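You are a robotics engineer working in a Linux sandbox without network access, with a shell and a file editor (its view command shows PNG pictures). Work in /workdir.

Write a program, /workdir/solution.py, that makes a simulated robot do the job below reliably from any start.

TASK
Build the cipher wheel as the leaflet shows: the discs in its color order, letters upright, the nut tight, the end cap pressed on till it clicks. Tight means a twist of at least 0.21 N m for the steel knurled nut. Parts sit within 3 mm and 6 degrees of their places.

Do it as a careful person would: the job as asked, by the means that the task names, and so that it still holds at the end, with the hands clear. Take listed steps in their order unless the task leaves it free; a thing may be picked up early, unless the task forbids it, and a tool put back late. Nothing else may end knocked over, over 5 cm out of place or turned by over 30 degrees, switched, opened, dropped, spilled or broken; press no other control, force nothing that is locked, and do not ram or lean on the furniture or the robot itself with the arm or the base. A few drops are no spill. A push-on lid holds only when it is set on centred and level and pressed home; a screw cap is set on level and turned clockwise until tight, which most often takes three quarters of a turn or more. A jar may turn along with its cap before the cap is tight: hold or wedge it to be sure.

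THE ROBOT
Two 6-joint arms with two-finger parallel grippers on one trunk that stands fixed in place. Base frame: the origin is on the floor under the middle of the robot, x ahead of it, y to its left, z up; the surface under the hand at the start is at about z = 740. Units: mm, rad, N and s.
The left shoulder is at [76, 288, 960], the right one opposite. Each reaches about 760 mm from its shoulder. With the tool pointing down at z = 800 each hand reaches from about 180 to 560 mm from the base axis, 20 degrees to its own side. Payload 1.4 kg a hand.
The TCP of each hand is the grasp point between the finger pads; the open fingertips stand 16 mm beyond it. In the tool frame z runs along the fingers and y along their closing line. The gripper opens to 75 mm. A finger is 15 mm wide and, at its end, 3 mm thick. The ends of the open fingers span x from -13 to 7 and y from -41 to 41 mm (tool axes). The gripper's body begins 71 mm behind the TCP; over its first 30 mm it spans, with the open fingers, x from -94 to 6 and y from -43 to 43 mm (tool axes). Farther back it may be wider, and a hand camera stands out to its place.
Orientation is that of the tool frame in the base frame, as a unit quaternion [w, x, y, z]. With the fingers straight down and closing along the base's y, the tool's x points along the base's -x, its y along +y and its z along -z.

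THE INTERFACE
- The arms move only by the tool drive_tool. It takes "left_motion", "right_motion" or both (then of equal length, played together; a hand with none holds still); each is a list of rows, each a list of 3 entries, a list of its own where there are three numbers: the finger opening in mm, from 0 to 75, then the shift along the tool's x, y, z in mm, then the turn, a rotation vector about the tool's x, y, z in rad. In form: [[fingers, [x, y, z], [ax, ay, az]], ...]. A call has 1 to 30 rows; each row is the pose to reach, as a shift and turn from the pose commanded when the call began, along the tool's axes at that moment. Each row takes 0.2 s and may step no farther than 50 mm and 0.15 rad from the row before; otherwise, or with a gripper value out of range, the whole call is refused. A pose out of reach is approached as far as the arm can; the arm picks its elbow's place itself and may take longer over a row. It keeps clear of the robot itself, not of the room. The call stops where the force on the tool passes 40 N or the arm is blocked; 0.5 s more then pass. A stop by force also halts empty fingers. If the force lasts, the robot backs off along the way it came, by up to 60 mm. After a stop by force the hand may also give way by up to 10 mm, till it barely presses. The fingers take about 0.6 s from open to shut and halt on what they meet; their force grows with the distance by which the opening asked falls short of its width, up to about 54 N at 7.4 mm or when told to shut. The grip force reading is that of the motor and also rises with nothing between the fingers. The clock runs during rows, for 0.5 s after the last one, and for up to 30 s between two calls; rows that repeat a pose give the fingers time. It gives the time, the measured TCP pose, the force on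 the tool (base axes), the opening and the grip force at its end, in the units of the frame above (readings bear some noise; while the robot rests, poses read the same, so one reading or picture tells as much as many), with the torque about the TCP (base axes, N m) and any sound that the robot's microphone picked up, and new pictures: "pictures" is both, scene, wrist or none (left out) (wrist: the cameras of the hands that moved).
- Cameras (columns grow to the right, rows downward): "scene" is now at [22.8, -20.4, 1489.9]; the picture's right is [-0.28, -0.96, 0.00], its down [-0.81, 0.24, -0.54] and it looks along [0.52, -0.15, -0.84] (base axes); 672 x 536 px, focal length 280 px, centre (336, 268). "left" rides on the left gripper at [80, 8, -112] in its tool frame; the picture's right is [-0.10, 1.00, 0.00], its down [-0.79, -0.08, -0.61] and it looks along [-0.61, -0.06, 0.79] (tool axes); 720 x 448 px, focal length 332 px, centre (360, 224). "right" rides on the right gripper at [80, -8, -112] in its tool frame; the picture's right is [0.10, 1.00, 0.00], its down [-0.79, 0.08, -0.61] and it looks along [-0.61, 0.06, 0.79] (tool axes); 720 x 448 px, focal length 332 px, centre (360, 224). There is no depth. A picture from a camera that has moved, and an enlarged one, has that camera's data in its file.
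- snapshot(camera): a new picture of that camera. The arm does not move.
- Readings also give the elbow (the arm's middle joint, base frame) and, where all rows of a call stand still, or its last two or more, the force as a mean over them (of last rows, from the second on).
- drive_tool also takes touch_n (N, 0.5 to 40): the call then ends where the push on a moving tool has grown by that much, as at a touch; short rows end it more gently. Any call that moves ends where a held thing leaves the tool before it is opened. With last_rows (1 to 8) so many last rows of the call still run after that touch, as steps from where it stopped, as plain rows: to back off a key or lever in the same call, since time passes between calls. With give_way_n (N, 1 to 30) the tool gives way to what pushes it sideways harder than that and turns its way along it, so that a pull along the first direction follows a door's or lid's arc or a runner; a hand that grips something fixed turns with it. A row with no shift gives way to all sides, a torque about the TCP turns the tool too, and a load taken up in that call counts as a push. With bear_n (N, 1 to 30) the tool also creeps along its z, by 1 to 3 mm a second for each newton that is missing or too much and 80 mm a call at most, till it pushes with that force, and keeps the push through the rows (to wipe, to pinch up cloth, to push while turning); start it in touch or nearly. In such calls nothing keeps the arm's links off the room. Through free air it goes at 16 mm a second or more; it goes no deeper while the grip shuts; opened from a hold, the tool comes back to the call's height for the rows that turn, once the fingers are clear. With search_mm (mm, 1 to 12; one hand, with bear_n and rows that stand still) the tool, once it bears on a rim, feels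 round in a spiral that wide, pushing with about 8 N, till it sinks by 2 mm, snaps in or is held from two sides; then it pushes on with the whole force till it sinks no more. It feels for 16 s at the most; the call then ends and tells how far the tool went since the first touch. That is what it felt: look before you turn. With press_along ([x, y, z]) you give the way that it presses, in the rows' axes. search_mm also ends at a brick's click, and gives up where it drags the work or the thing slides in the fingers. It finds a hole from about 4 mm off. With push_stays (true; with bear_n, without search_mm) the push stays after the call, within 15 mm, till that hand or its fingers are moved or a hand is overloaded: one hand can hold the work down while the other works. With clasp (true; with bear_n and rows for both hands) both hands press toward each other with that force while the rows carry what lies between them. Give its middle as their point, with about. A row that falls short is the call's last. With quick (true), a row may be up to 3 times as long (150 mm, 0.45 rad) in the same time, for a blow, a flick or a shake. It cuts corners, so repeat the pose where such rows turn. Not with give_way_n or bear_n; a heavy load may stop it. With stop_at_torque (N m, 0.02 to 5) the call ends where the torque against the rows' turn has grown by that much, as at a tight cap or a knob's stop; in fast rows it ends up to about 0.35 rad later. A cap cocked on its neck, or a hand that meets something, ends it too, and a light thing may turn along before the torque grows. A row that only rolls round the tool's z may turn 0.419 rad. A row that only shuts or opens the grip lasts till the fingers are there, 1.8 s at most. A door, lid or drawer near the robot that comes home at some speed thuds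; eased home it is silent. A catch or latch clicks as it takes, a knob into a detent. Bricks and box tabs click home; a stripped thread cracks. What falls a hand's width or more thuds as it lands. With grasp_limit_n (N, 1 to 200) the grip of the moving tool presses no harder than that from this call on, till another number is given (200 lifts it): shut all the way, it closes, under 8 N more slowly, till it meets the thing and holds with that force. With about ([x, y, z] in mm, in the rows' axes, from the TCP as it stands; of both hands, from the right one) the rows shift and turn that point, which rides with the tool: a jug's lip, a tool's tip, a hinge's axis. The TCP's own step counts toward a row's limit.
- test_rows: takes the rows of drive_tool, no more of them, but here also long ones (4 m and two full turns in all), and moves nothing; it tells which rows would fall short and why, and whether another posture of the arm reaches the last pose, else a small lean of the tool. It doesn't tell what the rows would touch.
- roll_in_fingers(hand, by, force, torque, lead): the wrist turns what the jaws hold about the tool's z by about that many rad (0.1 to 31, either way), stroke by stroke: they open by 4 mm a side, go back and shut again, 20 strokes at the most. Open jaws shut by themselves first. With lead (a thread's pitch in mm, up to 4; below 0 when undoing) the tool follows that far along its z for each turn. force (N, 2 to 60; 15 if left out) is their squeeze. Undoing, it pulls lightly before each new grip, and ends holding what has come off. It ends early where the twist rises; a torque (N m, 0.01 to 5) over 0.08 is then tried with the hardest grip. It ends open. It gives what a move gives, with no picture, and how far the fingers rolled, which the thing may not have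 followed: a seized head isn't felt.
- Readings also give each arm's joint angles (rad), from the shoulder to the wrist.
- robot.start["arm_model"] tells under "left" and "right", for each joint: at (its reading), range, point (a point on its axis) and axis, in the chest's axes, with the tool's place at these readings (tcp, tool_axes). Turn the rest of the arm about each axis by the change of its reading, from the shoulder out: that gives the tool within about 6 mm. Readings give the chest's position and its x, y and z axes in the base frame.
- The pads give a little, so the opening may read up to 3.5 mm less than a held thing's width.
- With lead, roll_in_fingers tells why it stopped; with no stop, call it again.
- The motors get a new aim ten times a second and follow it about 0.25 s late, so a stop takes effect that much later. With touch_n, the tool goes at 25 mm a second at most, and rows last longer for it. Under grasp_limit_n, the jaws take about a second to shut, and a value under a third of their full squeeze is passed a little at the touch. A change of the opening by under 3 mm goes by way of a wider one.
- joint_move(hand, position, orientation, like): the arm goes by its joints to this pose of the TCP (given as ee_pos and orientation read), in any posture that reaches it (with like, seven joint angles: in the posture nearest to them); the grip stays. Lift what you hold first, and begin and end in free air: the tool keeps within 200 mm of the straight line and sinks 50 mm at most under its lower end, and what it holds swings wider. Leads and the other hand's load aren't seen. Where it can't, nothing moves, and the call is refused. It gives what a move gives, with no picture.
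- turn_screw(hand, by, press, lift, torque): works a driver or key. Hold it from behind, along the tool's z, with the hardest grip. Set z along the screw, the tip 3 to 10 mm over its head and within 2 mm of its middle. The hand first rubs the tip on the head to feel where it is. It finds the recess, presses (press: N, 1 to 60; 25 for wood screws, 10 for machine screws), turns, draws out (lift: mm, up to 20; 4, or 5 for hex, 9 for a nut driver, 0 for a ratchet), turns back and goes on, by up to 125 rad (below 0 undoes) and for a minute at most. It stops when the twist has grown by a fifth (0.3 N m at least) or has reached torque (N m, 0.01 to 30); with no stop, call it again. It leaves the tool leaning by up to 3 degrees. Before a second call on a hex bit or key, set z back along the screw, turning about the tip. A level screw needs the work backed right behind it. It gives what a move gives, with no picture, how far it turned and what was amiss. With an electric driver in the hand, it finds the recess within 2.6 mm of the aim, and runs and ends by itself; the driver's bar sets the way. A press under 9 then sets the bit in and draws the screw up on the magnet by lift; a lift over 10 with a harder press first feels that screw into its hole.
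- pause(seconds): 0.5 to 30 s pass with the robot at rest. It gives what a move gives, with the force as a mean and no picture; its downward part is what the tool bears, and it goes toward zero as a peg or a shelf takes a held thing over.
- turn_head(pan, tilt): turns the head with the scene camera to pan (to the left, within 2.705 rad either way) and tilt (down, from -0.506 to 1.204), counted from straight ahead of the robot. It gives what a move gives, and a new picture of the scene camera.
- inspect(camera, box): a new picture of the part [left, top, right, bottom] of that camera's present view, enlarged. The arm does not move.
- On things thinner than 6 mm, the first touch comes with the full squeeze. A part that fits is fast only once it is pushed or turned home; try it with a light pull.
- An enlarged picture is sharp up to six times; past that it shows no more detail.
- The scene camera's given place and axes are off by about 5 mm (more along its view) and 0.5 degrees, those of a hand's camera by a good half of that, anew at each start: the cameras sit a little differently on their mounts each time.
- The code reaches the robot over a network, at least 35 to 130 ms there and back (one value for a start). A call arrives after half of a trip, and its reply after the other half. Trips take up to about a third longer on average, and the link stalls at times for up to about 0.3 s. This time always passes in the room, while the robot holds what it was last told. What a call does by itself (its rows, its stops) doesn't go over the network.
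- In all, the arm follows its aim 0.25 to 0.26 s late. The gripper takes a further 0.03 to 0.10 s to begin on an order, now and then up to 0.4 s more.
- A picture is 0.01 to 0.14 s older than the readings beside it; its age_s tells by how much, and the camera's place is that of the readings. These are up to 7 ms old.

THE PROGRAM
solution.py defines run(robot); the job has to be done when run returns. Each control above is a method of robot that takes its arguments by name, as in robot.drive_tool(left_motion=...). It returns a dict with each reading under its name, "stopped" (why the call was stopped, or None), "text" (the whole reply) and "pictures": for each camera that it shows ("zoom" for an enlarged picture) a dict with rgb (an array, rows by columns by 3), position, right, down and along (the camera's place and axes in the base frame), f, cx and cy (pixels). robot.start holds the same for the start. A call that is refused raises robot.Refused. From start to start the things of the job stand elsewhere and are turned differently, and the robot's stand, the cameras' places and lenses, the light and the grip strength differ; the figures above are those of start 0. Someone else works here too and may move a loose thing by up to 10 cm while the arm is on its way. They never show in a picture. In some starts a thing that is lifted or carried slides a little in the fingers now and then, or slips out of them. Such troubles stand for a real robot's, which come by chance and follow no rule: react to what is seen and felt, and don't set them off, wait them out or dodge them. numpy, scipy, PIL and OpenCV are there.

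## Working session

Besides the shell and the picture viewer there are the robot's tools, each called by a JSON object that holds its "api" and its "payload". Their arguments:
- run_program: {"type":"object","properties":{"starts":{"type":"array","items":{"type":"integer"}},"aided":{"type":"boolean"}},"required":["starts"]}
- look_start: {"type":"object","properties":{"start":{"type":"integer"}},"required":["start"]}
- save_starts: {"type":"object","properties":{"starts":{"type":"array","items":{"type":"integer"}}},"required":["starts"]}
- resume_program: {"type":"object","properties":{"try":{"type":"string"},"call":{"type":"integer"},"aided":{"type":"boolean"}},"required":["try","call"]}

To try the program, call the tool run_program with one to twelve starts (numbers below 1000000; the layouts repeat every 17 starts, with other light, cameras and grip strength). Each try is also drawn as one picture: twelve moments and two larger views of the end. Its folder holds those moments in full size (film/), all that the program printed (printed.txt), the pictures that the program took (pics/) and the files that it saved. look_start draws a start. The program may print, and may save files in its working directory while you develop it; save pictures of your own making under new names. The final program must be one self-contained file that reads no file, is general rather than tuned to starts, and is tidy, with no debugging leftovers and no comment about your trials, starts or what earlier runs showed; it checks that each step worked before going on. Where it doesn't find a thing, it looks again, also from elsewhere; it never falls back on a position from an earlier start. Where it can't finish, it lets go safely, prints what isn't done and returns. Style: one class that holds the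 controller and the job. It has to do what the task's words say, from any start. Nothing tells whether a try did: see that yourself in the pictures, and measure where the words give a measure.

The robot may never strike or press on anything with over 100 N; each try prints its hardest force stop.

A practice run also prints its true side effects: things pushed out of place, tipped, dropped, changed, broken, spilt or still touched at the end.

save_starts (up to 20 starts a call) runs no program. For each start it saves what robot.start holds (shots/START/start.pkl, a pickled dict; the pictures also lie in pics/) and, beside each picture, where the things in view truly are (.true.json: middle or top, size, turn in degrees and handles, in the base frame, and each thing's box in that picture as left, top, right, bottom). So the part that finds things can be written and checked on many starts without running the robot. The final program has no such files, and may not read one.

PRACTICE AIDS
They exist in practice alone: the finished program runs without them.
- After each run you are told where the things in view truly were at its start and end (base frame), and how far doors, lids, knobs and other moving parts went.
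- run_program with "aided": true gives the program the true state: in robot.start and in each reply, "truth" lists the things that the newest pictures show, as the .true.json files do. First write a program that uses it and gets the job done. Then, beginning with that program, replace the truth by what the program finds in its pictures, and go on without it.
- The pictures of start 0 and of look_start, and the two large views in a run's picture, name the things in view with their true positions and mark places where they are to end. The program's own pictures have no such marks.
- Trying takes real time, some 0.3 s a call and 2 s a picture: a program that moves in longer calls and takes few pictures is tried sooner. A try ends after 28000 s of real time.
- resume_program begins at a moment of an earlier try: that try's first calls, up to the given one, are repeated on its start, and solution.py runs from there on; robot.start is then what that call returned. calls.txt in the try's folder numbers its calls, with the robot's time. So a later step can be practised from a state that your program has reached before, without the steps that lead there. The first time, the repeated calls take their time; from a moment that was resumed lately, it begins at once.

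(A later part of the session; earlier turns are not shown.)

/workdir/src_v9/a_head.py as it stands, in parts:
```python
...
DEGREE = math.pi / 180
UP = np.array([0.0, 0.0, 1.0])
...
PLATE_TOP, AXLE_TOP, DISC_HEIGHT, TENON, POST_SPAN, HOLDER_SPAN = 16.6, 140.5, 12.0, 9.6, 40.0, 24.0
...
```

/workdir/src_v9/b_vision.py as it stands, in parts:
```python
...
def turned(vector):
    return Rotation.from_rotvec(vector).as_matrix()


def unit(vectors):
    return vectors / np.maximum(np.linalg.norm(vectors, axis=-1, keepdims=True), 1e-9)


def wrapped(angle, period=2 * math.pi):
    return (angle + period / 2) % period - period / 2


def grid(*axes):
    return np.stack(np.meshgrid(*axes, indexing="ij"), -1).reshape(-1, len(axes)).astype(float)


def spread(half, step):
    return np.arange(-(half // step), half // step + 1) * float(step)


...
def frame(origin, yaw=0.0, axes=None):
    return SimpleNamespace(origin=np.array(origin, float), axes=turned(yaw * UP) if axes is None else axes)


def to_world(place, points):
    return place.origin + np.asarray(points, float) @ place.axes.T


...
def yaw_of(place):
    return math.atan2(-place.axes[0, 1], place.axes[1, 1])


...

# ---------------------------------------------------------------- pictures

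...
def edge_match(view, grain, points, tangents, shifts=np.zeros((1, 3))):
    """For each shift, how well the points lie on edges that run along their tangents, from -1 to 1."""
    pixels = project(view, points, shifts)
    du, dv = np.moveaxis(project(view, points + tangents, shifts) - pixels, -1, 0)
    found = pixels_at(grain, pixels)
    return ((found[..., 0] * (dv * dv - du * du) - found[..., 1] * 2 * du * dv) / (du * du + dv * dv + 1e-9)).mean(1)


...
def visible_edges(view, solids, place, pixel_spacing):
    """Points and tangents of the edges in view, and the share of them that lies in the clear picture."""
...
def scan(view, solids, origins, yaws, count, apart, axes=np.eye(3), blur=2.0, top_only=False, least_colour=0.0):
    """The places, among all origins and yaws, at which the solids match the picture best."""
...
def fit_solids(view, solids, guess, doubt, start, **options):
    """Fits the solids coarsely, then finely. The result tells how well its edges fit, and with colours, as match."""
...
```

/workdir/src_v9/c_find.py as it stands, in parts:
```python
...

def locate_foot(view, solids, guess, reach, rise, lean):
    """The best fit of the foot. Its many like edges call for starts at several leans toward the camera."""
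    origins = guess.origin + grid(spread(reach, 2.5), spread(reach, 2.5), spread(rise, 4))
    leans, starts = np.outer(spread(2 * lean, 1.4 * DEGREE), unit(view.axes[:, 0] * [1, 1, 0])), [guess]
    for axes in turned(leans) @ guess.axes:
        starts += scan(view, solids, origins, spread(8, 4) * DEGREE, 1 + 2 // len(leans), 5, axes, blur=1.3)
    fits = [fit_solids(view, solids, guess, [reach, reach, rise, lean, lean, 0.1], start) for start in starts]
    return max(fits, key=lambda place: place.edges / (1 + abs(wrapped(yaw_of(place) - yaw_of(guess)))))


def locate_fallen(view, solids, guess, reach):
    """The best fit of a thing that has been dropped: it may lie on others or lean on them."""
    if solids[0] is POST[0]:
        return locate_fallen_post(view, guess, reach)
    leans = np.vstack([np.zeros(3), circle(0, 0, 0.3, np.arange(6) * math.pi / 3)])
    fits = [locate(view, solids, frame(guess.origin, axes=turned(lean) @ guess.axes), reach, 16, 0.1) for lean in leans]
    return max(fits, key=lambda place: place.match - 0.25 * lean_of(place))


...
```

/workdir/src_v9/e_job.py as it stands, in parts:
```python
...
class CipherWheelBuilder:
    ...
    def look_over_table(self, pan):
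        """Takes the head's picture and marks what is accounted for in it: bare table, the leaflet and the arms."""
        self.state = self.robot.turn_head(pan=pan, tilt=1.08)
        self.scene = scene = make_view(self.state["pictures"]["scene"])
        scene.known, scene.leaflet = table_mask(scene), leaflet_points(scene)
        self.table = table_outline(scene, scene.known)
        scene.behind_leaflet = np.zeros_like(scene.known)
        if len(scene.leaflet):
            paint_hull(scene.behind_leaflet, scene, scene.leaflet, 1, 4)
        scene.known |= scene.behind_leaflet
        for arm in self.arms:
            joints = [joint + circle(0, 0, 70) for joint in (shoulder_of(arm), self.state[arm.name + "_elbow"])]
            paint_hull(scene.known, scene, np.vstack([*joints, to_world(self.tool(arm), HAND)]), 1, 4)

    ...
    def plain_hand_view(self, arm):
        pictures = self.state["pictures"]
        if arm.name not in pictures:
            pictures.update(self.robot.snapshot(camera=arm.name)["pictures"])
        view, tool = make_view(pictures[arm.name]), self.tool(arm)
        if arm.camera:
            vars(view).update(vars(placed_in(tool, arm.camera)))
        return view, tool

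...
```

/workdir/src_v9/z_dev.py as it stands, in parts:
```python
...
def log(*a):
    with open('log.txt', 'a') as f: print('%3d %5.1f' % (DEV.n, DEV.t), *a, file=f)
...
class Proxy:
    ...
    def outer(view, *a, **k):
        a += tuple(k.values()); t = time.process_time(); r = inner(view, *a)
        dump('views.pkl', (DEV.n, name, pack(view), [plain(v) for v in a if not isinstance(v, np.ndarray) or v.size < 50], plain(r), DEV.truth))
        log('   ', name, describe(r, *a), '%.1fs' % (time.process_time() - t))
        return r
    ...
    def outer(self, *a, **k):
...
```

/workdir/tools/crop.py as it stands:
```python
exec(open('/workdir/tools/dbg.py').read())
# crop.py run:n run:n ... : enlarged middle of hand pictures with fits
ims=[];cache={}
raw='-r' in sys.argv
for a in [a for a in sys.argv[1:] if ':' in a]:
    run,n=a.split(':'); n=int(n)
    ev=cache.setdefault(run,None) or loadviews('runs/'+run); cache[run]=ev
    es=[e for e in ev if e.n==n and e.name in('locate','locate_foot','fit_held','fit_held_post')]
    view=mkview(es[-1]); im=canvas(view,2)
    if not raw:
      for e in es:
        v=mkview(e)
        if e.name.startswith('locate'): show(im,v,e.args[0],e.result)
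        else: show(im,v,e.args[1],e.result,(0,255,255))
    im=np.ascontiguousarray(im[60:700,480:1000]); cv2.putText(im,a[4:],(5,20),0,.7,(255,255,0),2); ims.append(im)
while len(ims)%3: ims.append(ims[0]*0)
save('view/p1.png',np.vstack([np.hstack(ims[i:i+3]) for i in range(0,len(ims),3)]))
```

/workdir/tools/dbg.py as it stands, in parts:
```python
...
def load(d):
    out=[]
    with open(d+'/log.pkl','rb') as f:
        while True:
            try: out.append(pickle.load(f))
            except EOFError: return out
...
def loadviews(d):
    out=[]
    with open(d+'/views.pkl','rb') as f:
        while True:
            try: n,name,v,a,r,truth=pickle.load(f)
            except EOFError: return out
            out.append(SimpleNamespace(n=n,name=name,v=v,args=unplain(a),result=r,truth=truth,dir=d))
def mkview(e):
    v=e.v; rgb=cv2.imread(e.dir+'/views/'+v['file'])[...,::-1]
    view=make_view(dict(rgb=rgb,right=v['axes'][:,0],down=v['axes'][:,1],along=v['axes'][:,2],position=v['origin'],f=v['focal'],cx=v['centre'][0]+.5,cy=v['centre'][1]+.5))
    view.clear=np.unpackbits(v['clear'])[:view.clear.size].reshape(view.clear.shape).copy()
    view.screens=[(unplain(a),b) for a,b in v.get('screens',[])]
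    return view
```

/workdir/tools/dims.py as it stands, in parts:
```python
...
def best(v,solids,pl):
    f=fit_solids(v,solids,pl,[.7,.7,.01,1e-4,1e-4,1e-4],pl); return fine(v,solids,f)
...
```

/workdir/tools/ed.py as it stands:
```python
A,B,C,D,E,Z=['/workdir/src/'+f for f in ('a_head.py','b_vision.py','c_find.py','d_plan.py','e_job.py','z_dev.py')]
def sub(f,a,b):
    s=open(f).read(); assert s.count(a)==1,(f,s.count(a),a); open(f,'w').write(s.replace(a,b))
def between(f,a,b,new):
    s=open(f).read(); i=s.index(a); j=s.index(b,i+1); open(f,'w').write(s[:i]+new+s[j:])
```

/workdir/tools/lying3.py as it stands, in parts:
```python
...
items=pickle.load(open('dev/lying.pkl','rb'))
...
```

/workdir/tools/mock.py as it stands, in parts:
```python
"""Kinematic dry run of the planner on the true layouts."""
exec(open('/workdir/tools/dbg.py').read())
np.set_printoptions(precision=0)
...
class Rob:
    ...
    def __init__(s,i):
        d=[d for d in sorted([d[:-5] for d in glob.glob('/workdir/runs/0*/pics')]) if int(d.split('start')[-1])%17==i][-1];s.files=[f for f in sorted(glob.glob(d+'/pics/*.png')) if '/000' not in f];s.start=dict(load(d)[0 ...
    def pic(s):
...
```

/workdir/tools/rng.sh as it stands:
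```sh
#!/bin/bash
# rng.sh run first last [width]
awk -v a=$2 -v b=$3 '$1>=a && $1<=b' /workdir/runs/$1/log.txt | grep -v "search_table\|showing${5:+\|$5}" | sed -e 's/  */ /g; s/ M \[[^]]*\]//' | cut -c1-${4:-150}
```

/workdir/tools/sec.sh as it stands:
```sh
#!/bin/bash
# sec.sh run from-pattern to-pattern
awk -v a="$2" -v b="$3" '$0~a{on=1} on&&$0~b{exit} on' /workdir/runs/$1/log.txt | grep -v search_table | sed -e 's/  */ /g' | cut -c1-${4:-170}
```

View /workdir/view/p1.png

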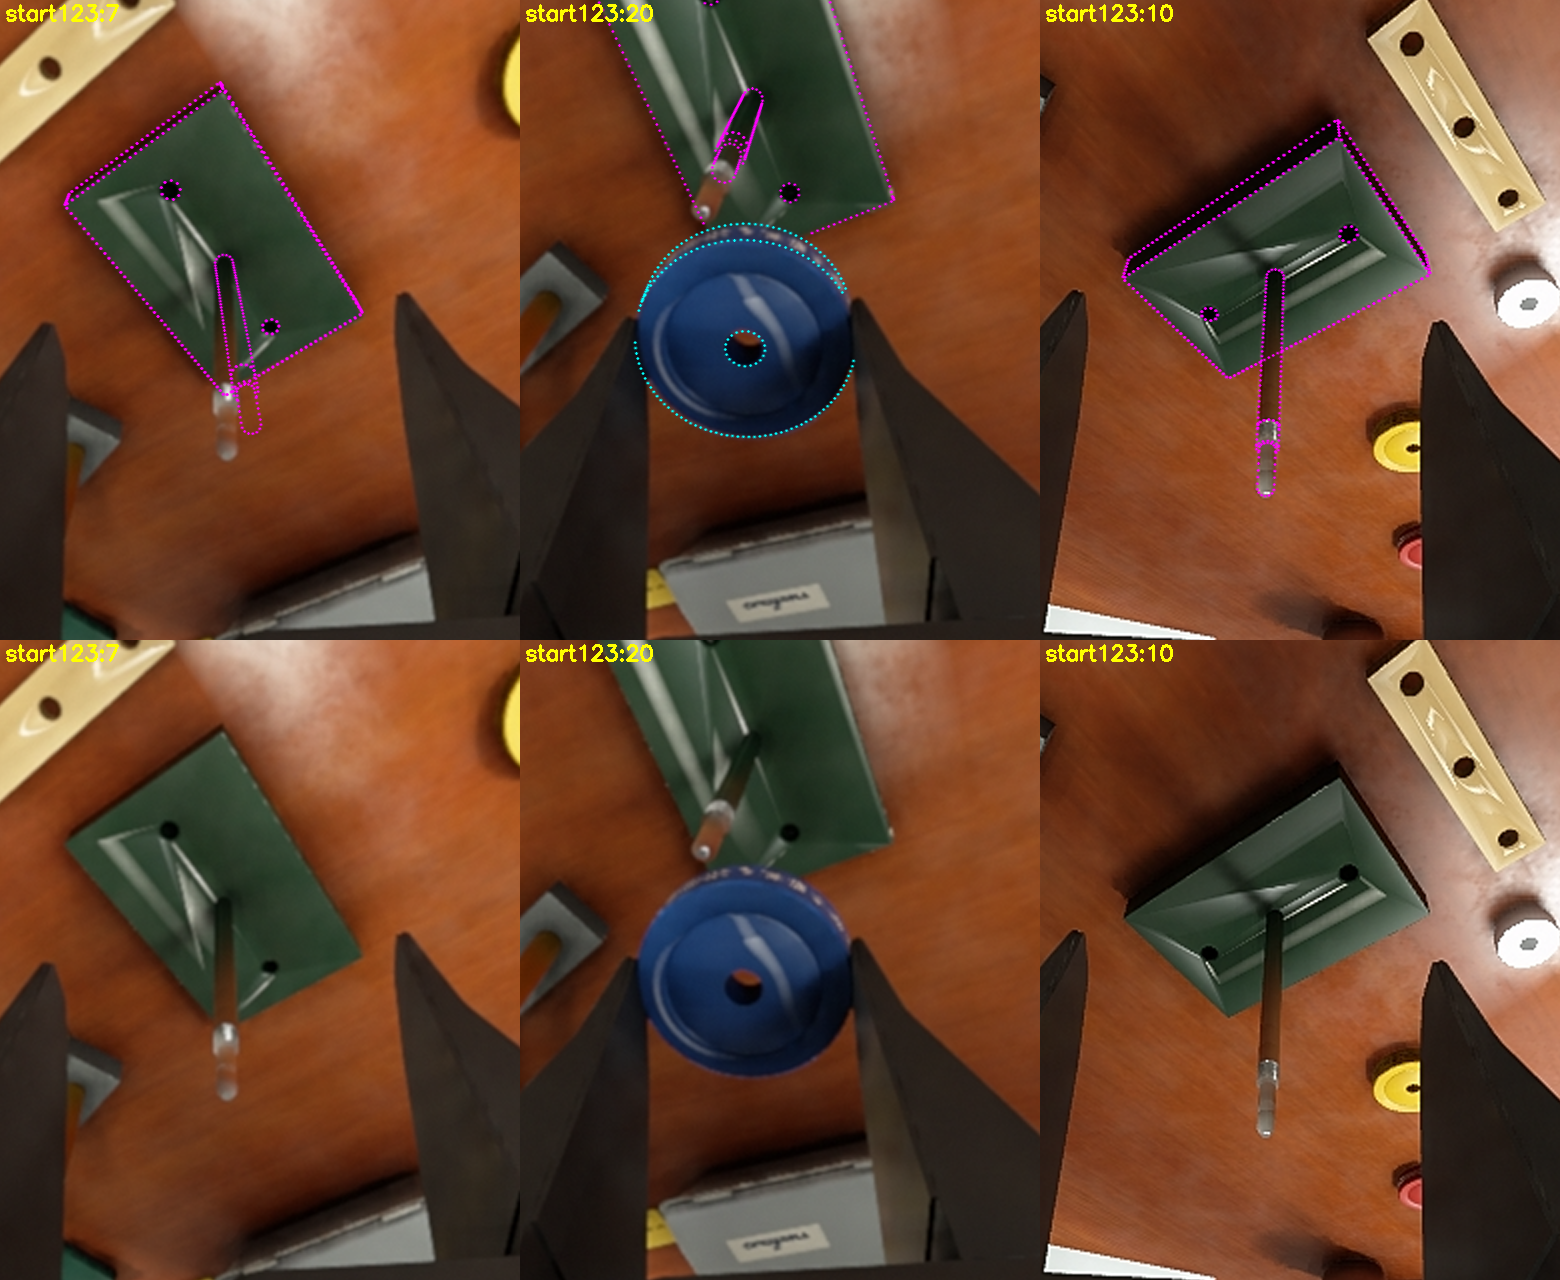

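```bash
cd /workdir; cat > tools/raw.py <<'E'
"""raw.py RUN n... : the raw pictures of these calls, with the true posts drawn as ends."""
exec(open('/workdir/tools/dbg.py').read())
d='/workdir/runs/'+sys.argv[1]; log=load(d)
files=sorted(f for f in glob.glob(d+'/pics/*.png') if not f.split('/')[-1].startswith('000'))
m={}
for n,nm,r,k in log[1:]:
    if nm in('turn_head','inspect','snapshot') or k.get('pictures')=='wrist': m[n]=files.pop(0)
ims=[]
for a in sys.argv[2:]:
    im=cv2.resize(cv2.imread(m[int(a)]),(640,398),interpolation=cv2.INTER_AREA); cv2.putText(im,a,(5,20),0,.7,(0,255,255),2); ims.append(im)
while len(ims)%3: ims.append(ims[0]*0)
cv2.imwrite('/workdir/view/p1.png',np.vstack([np.hstack(ims[i:i+3]) for i in range(0,len(ims),3)]))
E
python3 tools/raw.py 034_start148 143 146 152 165 180 183 236 250 264
```

```text
(no output)
```

View /workdir/view/p1.png

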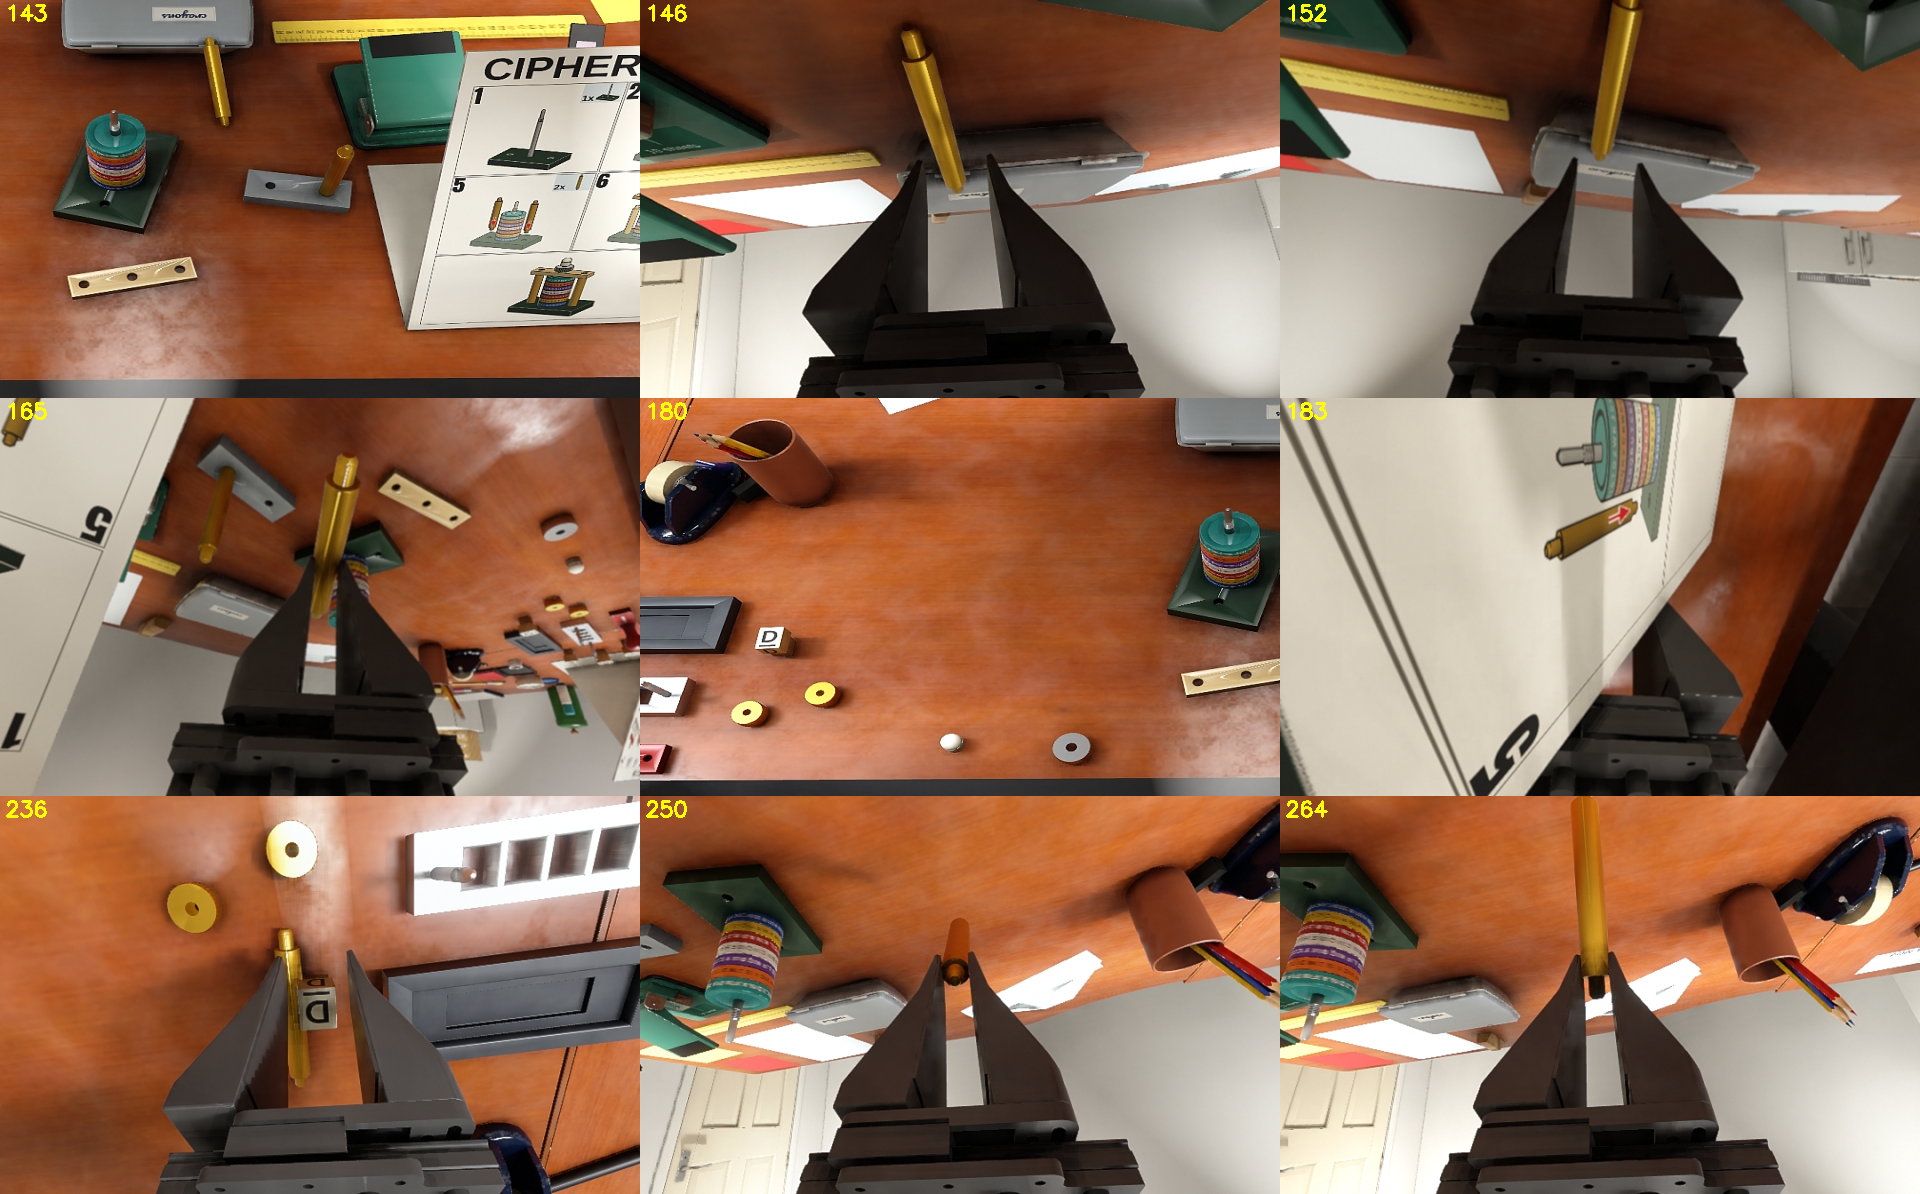

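```bash
cd /workdir; sed -n 1,136p src/z_dev.py | cut -c1-190 | grep -n -i 'views\|swung\|fallen\|HOOK\|3000\|drop' | head -30; python3 - <<'E'
exec(open('/workdir/tools/dbg.py').read())
import collections
es=loadviews('/workdir/runs/034_start123')
print(collections.Counter(e.name for e in es))
e=[e for e in es if e.name=='locate_foot'][0]; print(e.n,len(e.args),e.args[1:],e.result, e.truth if not isinstance(e.truth,list) else e.truth[:1])
E
grep -l find_swung runs/*/log.txt | tr '\n' ' '
```

```text
31:        DEV.pics[key] = 'v%03d_%d.png' % (DEV.n, len(DEV.pics)); os.makedirs('views', exist_ok=True)
32:        cv2.imwrite('views/' + DEV.pics[key], np.uint8(view.rgb[..., ::-1] * 255 + .5), [cv2.IMWRITE_PNG_COMPRESSION, 1])
42:        dump('views.pkl', (DEV.n, name, pack(view), [plain(v) for v in a if not isinstance(v, np.ndarray) or v.size < 50], plain(r), DEV.truth))
48:spy('locate_fallen_post', lambda r, g, *a: 'm %.2f from %s to %s axis %s true %s' % (r.match, to_world(g, POST_MIDDLE), to_world(r, POST_MIDDLE), r.axes[:, 2] * 100, truth_of('brass post')))
99:        HOOK(b)
105:spy('find_swung_post', lambda r, t, g: 'ends %.2f alpha %.1f' % (r.match, deg(math.atan2(*(-r.axes[:, 2] @ t.axes)[[0, 2]]))))
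108:def drop_test(b, drops):
114:        todo = arm.held and drops.get(arm.held.name)
120:                log('EXP drop', arm.held.name, at, len(rows))
124:def HOOK(b):
126:    if start in DROPS: drop_test(b, DROPS[start])
127:    if 3000 <= start < 4000:
131:DROPS = {3000: {'first post': [(1, .3)], 'second post': [(0, .7)]},
Counter({'search_table': 244, 'locate_foot': 185, 'fit_held': 159, 'locate': 30, 'showing': 21, 'fit_held_post': 10, 'fit_fingertips': 2})
7 5 [namespace(origin=array([400.47,  92.87, 738.6 ]), axes=array([[ 1.  ,  0.03,  0.  ],
       [-0.03,  0.99,  0.12],
       [ 0.  , -0.12,  0.99]]), quality=0.7844031453132629, edges=np.float32(0.68532544), match=np.float64(0.6489688476163136)), 8, 8, 0.05235987755982989] namespace(origin=array([400.59,  92.93, 738.74]), axes=array([[ 1.  ,  0.03, -0.01],
       [-0.03,  0.99,  0.11],
       [ 0.01, -0.11,  0.99]]), quality=0.6021116971969604, edges=np.float32(0.47162482), match=np.float64(0.4466050686732326)) [{'name': 'green iron foot', 'centre': [403.0, 101.0, 810.0], 'size': [120.0, 80.0, 141.0], 'yaw': 179.0, 'tilt': 0, 'foot_top_z': [740.0, 881.0]}]
runs/026_start3000/log.txt runs/026_start3001/log.txt runs/026_start3002/log.txt runs/026_start3004/log.txt runs/026_start3005/log.txt runs/030_start3000/log.txt runs/030_start3001/log.txt runs/030_start3003/log.txt runs/030_start3004/log.txt runs/030_start3005/log.txt runs/030_start3006/log.txt runs/034_start114/log.txt runs/034_start148/log.txt 
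```

```bash
cd /workdir; python3 - <<'E'
exec(open('tools/ed.py').read())
between(C,'def locate_foot(','def locate_fallen(','''def tipped_places(view, solids, place, lean):
    """The foot tipped about its plate: by steps toward the camera, and sideways as suits its axle best."""
    points, tangents, _ = visible_edges(view, solids, place, 3)
    upper, pivot, toward = points[:, 2] > 2 * PLATE_TOP, PLATE_TOP * UP, unit((view.origin - place.origin) * [1, 1, 0])
    grain = cv2.GaussianBlur(view.grain, (0, 0), 1.3) * view.clear[..., None]
    for nod in spread(2 * lean, 1.4 * DEGREE) if upper.sum() >= 8 else ():
        leans = np.outer(spread(3 * lean, 0.3 * DEGREE), toward) + nod * np.cross(UP, toward)
        places = [frame(to_world(place, pivot) - axes @ pivot, axes=axes) for axes in turned(leans) @ place.axes]
        yield max(places, key=lambda p: edge_match(view, grain, to_world(p, points[upper]), tangents[upper] @ p.axes.T))


def locate_foot(view, solids, guess, reach, rise, lean):
    """The best fit of the foot. Its many like edges call for starts at several leans."""
    def best_fit(starts):
        fits = [fit_solids(view, solids, guess, [reach, reach, rise, lean, lean, 0.1], start) for start in starts]
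        return max(fits, key=lambda place: place.edges / (1 + abs(wrapped(yaw_of(place) - yaw_of(guess)))))

    origins = guess.origin + grid(spread(reach, 2.5), spread(reach, 2.5), spread(rise, 4))
    leans, places = np.outer(spread(2 * lean, 1.4 * DEGREE), unit(view.axes[:, 0] * [1, 1, 0])), [guess]
    for axes in turned(leans) @ guess.axes:
        places += scan(view, solids, origins, spread(8, 4) * DEGREE, 1 + 2 // len(leans), 5, axes, blur=1.3)
    rough = best_fit(places)
    return best_fit([rough, *tipped_places(view, solids, rough, lean)])


''')
E
cat > tools/footbench.py <<'E'
exec(open('/workdir/tools/dbg.py').read())
n=0;t0=time.time()
for d in sys.argv[1:]:
    for e in loadviews(d):
        if e.name!='locate_foot' or e.args[4]<0.01: continue
        v=mkview(e); r=locate_foot(v,*e.args); n+=1
        tip=np.linalg.norm(to_world(r,AXLE_TOP*UP)-to_world(e.result,AXLE_TOP*UP))
        if tip>1.5: print(d[-12:],e.n,len(e.args[0]),'tip %.1f edges %.2f -> %.2f q %.2f -> %.2f'%(tip,e.result.edges,r.edges,e.result.quality,r.quality),'lean',np.degrees(e.result.axes[:2,2]),np.degrees(r.axes[:2,2]))
print(n,(time.time()-t0)/n)
E
(python3 tools/footbench.py runs/034_start12[0-4] > /tmp/a.txt & python3 tools/footbench.py runs/033_start11[0-5] runs/034_start1[36]* > /tmp/b.txt; wait; cat /tmp/a.txt /tmp/b.txt)
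```

```text
034_start122 171 9 tip 2.8 edges -0.01 -> 0.02 q 0.16 -> 0.15 lean [ 0.5  -0.37] [-0.34 -0.68]
034_start123 7 4 tip 10.8 edges 0.47 -> 0.64 q 0.60 -> 0.64 lean [-0.51  6.52] [0.8  1.82]
034_start123 20 4 tip 5.7 edges 0.44 -> 0.49 q 0.54 -> 0.64 lean [-1.76 -0.96] [-0.38 -3.09]
210 0.6580139046623593
033_start111 28 4 tip 6.9 edges 0.12 -> 0.14 q 0.14 -> 0.14 lean [-0.33 -0.54] [-1.11 -0.77]
033_start111 28 4 tip 4.5 edges 0.03 -> 0.05 q 0.11 -> 0.11 lean [-0.69 -0.39] [-0.48  0.53]
033_start111 242 10 tip 3.2 edges 0.63 -> 0.64 q 0.62 -> 0.65 lean [-0.18 -0.36] [ 0.4  -0.23]
033_start115 97 5 tip 1.5 edges 0.62 -> 0.62 q 0.62 -> 0.61 lean [ 0.13 -0.07] [-0.21  0.18]
302 0.6517592376431093
```

```bash
cd /workdir; tools/sec.sh 034_start123 '== add bridge' '== add nut' 140 | grep 'OVER\|!!\|depth\|lower_in\|put yaw\|plan' | awk '{print}' | awk '/lower_in/{print prev} /depth|!!|plan|put/{print} {prev=$0}' | head -40;  tools/sec.sh 034_start123 '== add bridge' 'lower_in' 140 | head -30
```

```text
296 476.7 plan left cost 3.6 tilt -5 take yaw -88
304 495.0 put yaw (-9, 2.7)
308 503.5 OVER est [ -0.8 0.6 147.5] true [ -3. 1. 146.] tilt 0 ERR [ 2.4 -0.5 1.5]
311 507.1 depth error [ 0. -0. -0.]
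315 511.9 OVER est [ -0.3 0.1 146. ] true [ -4. 1. 144.] tilt 0 ERR [ 3.8 -1. 2. ]
318 514.5 depth error [-1.4 0.5 2.9]
321 518.1 OVER est [ 1.8 0.2 149.4] true [ -2. 2. 146.] tilt 2 ERR [ 3.8 -1.8 3.4]
324 521.7 depth error [ 0. -0. -0.]
327 525.3 OVER est [ -3. 0.1 146. ] true [ -7. 2. 142.] tilt 2 ERR [ 4. -1.9 4. ]
330 527.8 depth error [-1.4 0.4 2.7]
333 531.3 OVER est [ -0. 3. 149.2] true [ -4. 5. 145.] tilt 2 ERR [ 4. -2. 4.2]
336 534.0 depth error [-1.5 0.5 2.9]
342 541.1 OVER est [ -2.1 -2.7 149.7] true [ -6. -1. 146.] tilt 3 ERR [ 3.9 -1.7 3.7]
345 543.8 depth error [-0.9 0.3 1.8]
349 548.5 OVER est [ -2.3 2.3 148.8] true [ -6. 4. 145.] tilt 2 ERR [ 3.7 -1.6 3.8]
352 551.1 depth error [-1. 0.3 1.8]
355 554.5 OVER est [ 0.3 -2.1 149.9] true [ -4. -1. 146.] tilt 2 ERR [ 4.3 -1.1 3.9]
358 558.3 depth error [ 0. -0. -0.]
359 559.8 !! add the bridge does not go on
364 564.9 put yaw (-9, 2.9)
368 575.6 OVER est [ 0.3 -0.1 147. ] true [ -3. 1. 144.] tilt 2 ERR [ 3.3 -1.1 3. ]
296 476.7 == add bridge
296 476.7 - require foot
296 476.7 - has_landed_well bridge
296 476.7 - fetch bridge
296 476.7 - require bridge
296 476.7 plan left cost 3.6 tilt -5 take yaw -88
297 481.8 drive r 18 [ 192.6 -399.3 963.8] gap 20.0 F [0.1, -0.2, -0.2] M [0.01, -0.01, -0.03] 
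298 482.8 drive r 2 [ 157.5 -438.6 949.4] gap 20.0 F [0.7, 0.3, -1.3] M [-0.01, -0.05, 0.01] 
299 487.1 drive l 18 [278.6 190.4 855.2] gap 44.8 F [-1.2, 1.5, 0.7] M [-0.02, 0.02, 0.03] 
300 488.9 drive l 6 [295.4 105.7 804. ] gap 44.8 F [-0.7, 1.0, -0.2] M [-0.05, -0.01, 0.04] 
300 488.9 locate maple m 0.80 q 0.92 d [ 1.6 -14.4 -1.3] yaw 0.1 lean [-0.6 -0.4] 0.1s
300 488.9 - grasp left bridge
301 490.0 drive l 2 [299.1 92.9 775.8] gap 44.8 F [0.2, 1.7, 0.2] M [0.01, 0.01, -0.05] 
302 491.9 drive l 6 {'touch_n': 4} [299.5 91.3 756. ] gap 44.6 F [1.3, -1.1, 2.4] M [-0.01, 0.05, 0.03] TOUCH row 6 
302 491.9 locate maple m 0.78 q 0.89 d [ 0.8 -1.1 0.2] yaw -0.1 lean [-0.1 0. ] 0.1s
303 493.6 drive l 2 [299.8 90.7 758. ] gap 23.1 F [0.8, -0.4, -0.2] M [-0.02, 0.0, 0.01] 
304 495.0 drive l 4 [300.5 91. 786.7] gap 23.1 F [0.6, 0.1, -0.8] M [-0.04, -0.02, 0.02] 
304 495.0 fit_held m 0.71 q 0.88 d [-0.3 0.1 0.1] rot [-0.2 -0.2 -0.1] 0.1s
304 495.0 put yaw (-9, 2.7)
304 495.0 - peek left bridge
305 498.9 drive l 15 [408.8 139.6 917.4] gap 23.0 F [-1.9, -0.4, -0.7] M [0.01, 0.01, -0.03] 
305 498.9 fit_held m 0.54 q 0.73 d [0.2 0.1 1.5] rot [ 0. 0.5 -0.3] 0.1s
305 498.9 locate_foot m 0.40 e 0.59 q 0.64 d [ 3.6 -13.8 4. ] yaw 0.5 lean [-0.1 0.6] 0.5s
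305 498.9 OVER est [ 0.5 36. 154.2] true [ -1. 37. 155.] tilt 0 ERR [ 1.5 -1. -0.8]
305 498.9 - line_up left bridge
306 500.9 drive l 4 [409. 104.3 909.7] gap 23.0 F [-0.8, 0.7, 0.2] M [0.0, -0.01, 0.01] 
306 500.9 fit_held m 0.52 q 0.71 d [0.3 0.1 1.2] rot [ 0. 0.7 -0.2] 0.1s
306 500.9 locate_foot m 0.39 e 0.71 q 0.74 d [-1.3 -1.2 -2.1] yaw 0.0 lean [-0.2 0.1] 0.1s
306 500.9 OVER est [ 2.3 1.7 148.9] true [ 0. 2. 147.] tilt 0 ERR [ 2.4 -0.3 1.9]
307 502.2 drive l 2 [408. 102.6 909.6] gap 23.0 F [-0.3, -0.1, -0.1] M [-0.01, -0.01, 0.01] 
```

```bash
cd /workdir; python3 tools/crop.py 034_start123:305 034_start123:308 034_start123:321 2>&1 | tail -3; tools/rng.sh 034_start123 306 322 120 'OVER\|line_up' | cut -c1-3,10-
```

```text
306 drive l 4 [409. 104.3 909.7] gap 23.0 F [-0.8, 0.7, 0.2] 
306 fit_held m 0.52 q 0.71 d [0.3 0.1 1.2] rot [ 0. 0.7 -0.2] 0.1s
306 locate_foot m 0.39 e 0.71 q 0.74 d [-1.3 -1.2 -2.1] yaw 0.0 lean [-0.2 0.1] 0.1s
307 drive l 2 [408. 102.6 909.6] gap 23.0 F [-0.3, -0.1, -0.1] 
307 fit_held m 0.53 q 0.72 d [0.3 0.1 1.3] rot [ 0. 0.7 -0.1] 0.1s
307 locate_foot m 0.39 e 0.72 q 0.78 d [-0.3 -0.6 0.6] yaw -0.2 lean [-0.2 0.1] 0.1s
308 drive l 2 [405. 102.8 908.8] gap 23.0 F [1.1, -0.4, -0.5] 
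308 fit_held m 0.51 q 0.71 d [0.3 0.1 1.3] rot [ 0. 0.7 -0.1] 0.1s
308 locate_foot m 0.29 e 0.71 q 0.77 d [ 0.1 -0.1 -0.1] yaw 0.1 lean [-0.1 0.1] 0.1s
308 - lower_in left bridge
309 drive l 11 {'touch_n': 5} [404.1 102.9 903.9] gap 23.0 F [-1.5, 0.7, -0.4] TOUCH row 4 
310 drive l 10 {'touch_n': 9} [406.4 101.2 881.6] gap 23.0 F [-1.4, 0.5, 0.2] TOUCH row 7 
311 fit_held m 0.52 q 0.71 d [0.3 0.1 1.2] rot [ 0. 0.8 -0.1] 0.1s
311 locate_foot m 0.37 e 0.70 q 0.67 d [ 0.5 0.3 -0.4] yaw -0.1 lean [-0.1 0.1] 0.1s
311 depth error [ 0. -0. -0.]
312 drive l 3 [406.3 101.1 906.7] gap 23.0 F [1.8, -1.4, 0.7] 
313 drive l 2 [404.5 102.4 906.5] gap 23.0 F [1.8, -0.3, -0.5] 
313 fit_held m 0.52 q 0.74 d [0.2 0.1 1.3] rot [ 0. 0.7 -0.1] 0.1s
313 locate_foot m 0.36 e 0.72 q 0.72 d [0.2 0.2 0.5] yaw 0.1 lean [-0.1 0.1] 0.1s
314 drive l 2 [406.2 103.1 907.7] gap 23.0 F [-0.3, -0.2, -0.4] 
314 fit_held m 0.54 q 0.74 d [0.2 0.1 1.3] rot [ 0. 0.7 -0.1] 0.1s
314 locate_foot m 0.44 e 0.71 q 0.73 d [ 0.1 1.2 -0.7] yaw 0.2 lean [-0.1 -0. ] 0.1s
315 drive l 2 [405.9 104.5 906.9] gap 23.0 F [1.3, -1.1, 0.1] 
315 fit_held m 0.52 q 0.74 d [0.3 0.1 1.3] rot [ 0. 0.7 -0.1] 0.1s
315 locate_foot m 0.29 e 0.72 q 0.76 d [ 0.6 -0.1 0.2] yaw 0.0 lean [-0.1 0. ] 0.1s
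315 - lower_in left bridge
316 drive l 10 {'touch_n': 5} [405. 104.7 904.5] gap 23.0 F [-0.8, 1.3, -1.2] TOUCH row 3 
317 drive l 10 {'touch_n': 9} [404.9 104.8 904. ] gap 23.0 F [-2.7, 0.7, -0.2] TOUCH row 3 
318 fit_held m 0.52 q 0.73 d [0.2 0.1 1.3] rot [ 0. 0.7 -0.1] 0.1s
318 locate_foot m 0.38 e 0.71 q 0.70 d [ 0.1 -0.4 -0.3] yaw -0.0 lean [-0.1 0. ] 0.1s
318 depth error [-1.4 0.5 2.9]
319 drive l 2 [404.9 105.2 910.8] gap 23.0 F [0.3, 0.2, -0.5] 
320 drive l 3 [406.6 105. 909.8] gap 23.0 F [1.1, -0.4, -0.3] 
320 fit_held m 0.54 q 0.72 d [0.2 0.1 1.3] rot [ 0. 0.7 -0. ] 0.1s
320 locate_foot m 0.46 e 0.72 q 0.73 d [0.8 0.3 0.3] yaw -0.0 lean [-0.1 0. ] 0.1s
321 drive l 2 [407.5 105.2 910.2] gap 23.0 F [0.3, -2.0, -1.2] 
321 fit_held m 0.54 q 0.73 d [0.2 0.1 1.3] rot [ 0. 0.6 -0. ] 0.1s
321 locate_foot m 0.47 e 0.72 q 0.75 d [-0.4 0.3 -0. ] yaw -0.1 lean [ 0. -0.] 0.1s
321 - lower_in left bridge
322 drive l 11 {'touch_n': 5} [408. 104.4 881. ] gap 23.0 F [-0.9, 0.8, -0.1] TOUCH row 8 
```

View /workdir/view/p1.png

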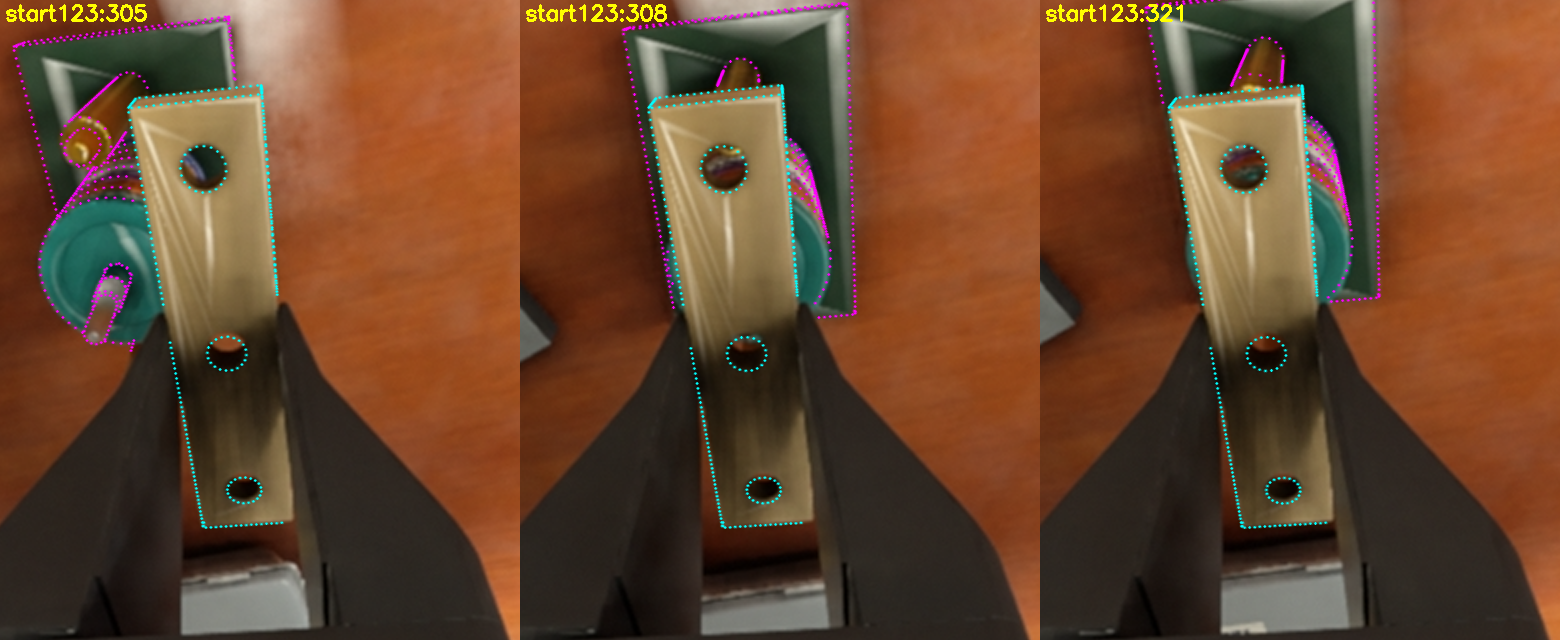

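```bash
cd /workdir; python3 - <<'E'
import re,glob,numpy as np,collections
np.set_printoptions(precision=2,suppress=True)
S=collections.defaultdict(list); stuck=collections.Counter(); miss=collections.Counter(); tot=collections.Counter()
for f in sorted(glob.glob('runs/03[2-4]_*/log.txt')):
    if 'start123' in f: continue
    part=None
    for l in open(f):
        m=re.search(r'- peek \w+ (.*)',l)
        if m: part=m.group(1).split()[-1]; errs=[]; first=True; tot[part]+=1
        m=re.search(r'ERR \[(.*)\]',l)
        if m and part: errs.append(np.array(m.group(1).split(),float))
        if 'lower_in' in l and first and len(errs)>1: S[part].append((np.hypot(*errs[0][:2]),np.hypot(*errs[-1][:2]))); first=False
        m=re.search(r'depth error \[(.*)\]',l)
        if m:
            v=np.array(m.group(1).split(),float); (stuck if not v.any() else miss)[part]+=1
for k,v in S.items(): v=np.array(v); print(k,tot[k],'stuck',stuck[k],'miss',miss[k],'rms peek/last',np.sqrt((np.minimum(v,5)**2).mean(0)),'p95',np.percentile(v,95,axis=0))
E
```

```text
disc 180 stuck 8 miss 0 rms peek/last [0.8  0.94] p95 [1.45 1.73]
post 49 stuck 0 miss 4 rms peek/last [1.16 1.09] p95 [1.99 2.12]
bridge 24 stuck 0 miss 0 rms peek/last [1.05 1.04] p95 [1.69 1.74]
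nut 24 stuck 0 miss 0 rms peek/last [0.96 0.89] p95 [1.49 1.35]
cap 24 stuck 0 miss 1 rms peek/last [1.64 1.45] p95 [2.38 1.96]
```

```bash
cd /workdir; grep -B7 'depth error \[ *-\?0\. *-\?0\. *-\?0\.\]' runs/03[2-4]_*/log.txt | grep -v start123 | grep 'drive\|OVER' | sed -e 's/  */ /g; s/ M \[[^]]*\]//; s/runs.//; s/.log.txt//; s/gap [0-9.]* //' | cut -c1-140
```

```text
032_start104- 91 263.4 OVER est [ 0. 0.3 146.1] true [ 1. 0. 146.] tilt 0 ERR [-1. 0.3 0.1]
032_start104- 92 266.5 drive l 17 {'touch_n': 5} [418. -21.7 873.5] F [0.5, -0.5, -0.3] TOUCH row 8 
032_start104- 93 268.0 drive l 11 {'touch_n': 9} [418.7 -20.8 865.2] F [0.3, 0.3, 0.2] TOUCH row 4 
032_start104- 94 268.0 OVER est [ -0.4 0.1 108.1] true [ 0. 0. 108.] tilt 1 ERR [-0.4 0.1 0.1]
032_start108- 68 200.6 OVER est [ -0.1 -0.5 145.5] true [ 0. 0. 145.] tilt 0 ERR [-0.1 -0.6 0.5]
032_start108- 69 203.2 drive r 16 {'touch_n': 5} [438.7 -0.5 876.9] F [-0.2, 0.6, -0.4] TOUCH row 8 
032_start108- 70 206.0 drive r 11 {'touch_n': 9} [438.9 -0.2 830.7] F [0.1, 0.3, 0.6] 
032_start108- 71 206.0 OVER est [-0.6 -0.8 70.9] true [ 0. 0. 71.] tilt 1 ERR [-0.6 -0.8 -0.1]
032_start109- 80 230.7 OVER est [ -0.5 0.1 145.1] true [ 0. -1. 146.] tilt 0 ERR [-0.5 1.1 -0.9]
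032_start109- 81 233.5 drive l 16 {'touch_n': 5} [446. 21.1 879.6] F [-1.0, -0.2, -0.4] TOUCH row 8 
032_start109- 82 234.6 drive l 11 {'touch_n': 9} [446.2 21.3 877.9] F [0.2, -0.6, -0.9] TOUCH row 3 
032_start109- 83 234.6 OVER est [ -0.5 0.9 115.8] true [ 0. 0. 116.] tilt 0 ERR [-0.5 0.9 -0.2]
033_start110- 96 201.4 OVER est [ -0.1 -0.5 147.7] true [ 0. -2. 148.] tilt 1 ERR [-0.1 1.6 -0.3]
033_start110- 97 203.9 drive l 17 {'touch_n': 5} [419.5 -44.4 889.5] F [-0.4, 1.2, -0.4] TOUCH row 8 
033_start110- 98 205.0 drive l 11 {'touch_n': 9} [419.2 -44.5 888.3] F [-0.8, 2.0, -0.6] TOUCH row 2 
033_start110- 99 205.0 OVER est [ -1. 0.4 117.5] true [ 0. -1. 118.] tilt 1 ERR [-1. 1.3 -0.5]
033_start111- 73 160.6 OVER est [ 0.7 0.4 146.2] true [ 1. 0. 146.] tilt 1 ERR [-0.3 0.4 0.2]
033_start111- 74 163.1 drive l 17 {'touch_n': 5} [351.1 5.6 876.1] F [0.6, 0.2, 0.8] TOUCH row 8 
033_start111- 75 164.2 drive l 11 {'touch_n': 9} [351.3 6.1 874.5] F [-0.6, -0.7, -0.5] TOUCH row 2 
033_start111- 76 164.2 OVER est [ -0.8 1. 117.3] true [ 1. 0. 116.] tilt 1 ERR [-1.8 1.1 1.3]
034_start120- 45 108.2 OVER est [ -0.3 0.6 145.7] true [ -2. 1. 144.] tilt 6 ERR [ 1.7 -0.4 1.7]
034_start120- 46 111.1 drive l 16 {'touch_n': 5} [353.5 99.7 871.9] F [-2.0, 1.5, -0.7] TOUCH row 11 
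034_start120- 47 112.5 drive l 8 {'touch_n': 9} [353.4 100. 864.5] F [-2.9, 1.7, -1.6] TOUCH row 4 
034_start120- 48 112.5 OVER est [ 0.7 0.4 98.6] true [ 0. 0. 98.] tilt 5 ERR [0.6 0.5 0.6]
034_start120- 65 149.8 OVER est [ 0. 0.3 145.3] true [ 0. 0. 145.] tilt 1 ERR [-0. 0.3 0.3]
034_start120- 66 153.0 drive l 16 {'touch_n': 5} [352. 102.7 854.8] F [-1.6, -0.2, -1.5] TOUCH row 12 
034_start120- 67 154.2 drive l 6 {'touch_n': 9} [352. 102.6 853.5] F [-1.2, 0.6, -1.2] TOUCH row 3 
034_start120- 68 154.2 OVER est [ 0.2 -0.3 95.3] true [ 0. 0. 95.] tilt 4 ERR [ 0.2 -0.3 0.3]
034_start120- 72 159.4 OVER est [ 0.4 -0.6 148.9] true [ 1. 0. 149.] tilt 4 ERR [-0.5 -0.6 -0.1]
034_start120- 73 161.9 drive l 17 {'touch_n': 5} [352. 103.5 875.6] F [0.9, -0.8, -1.0] TOUCH row 8 
034_start120- 74 164.0 drive l 11 {'touch_n': 9} [351.6 102.3 853.2] F [1.1, -0.9, -0.5] TOUCH row 8 
034_start120- 75 164.0 OVER est [-1. 1. 95.5] true [ 0. 0. 93.] tilt 4 ERR [-0.7 0.8 2.5]
```

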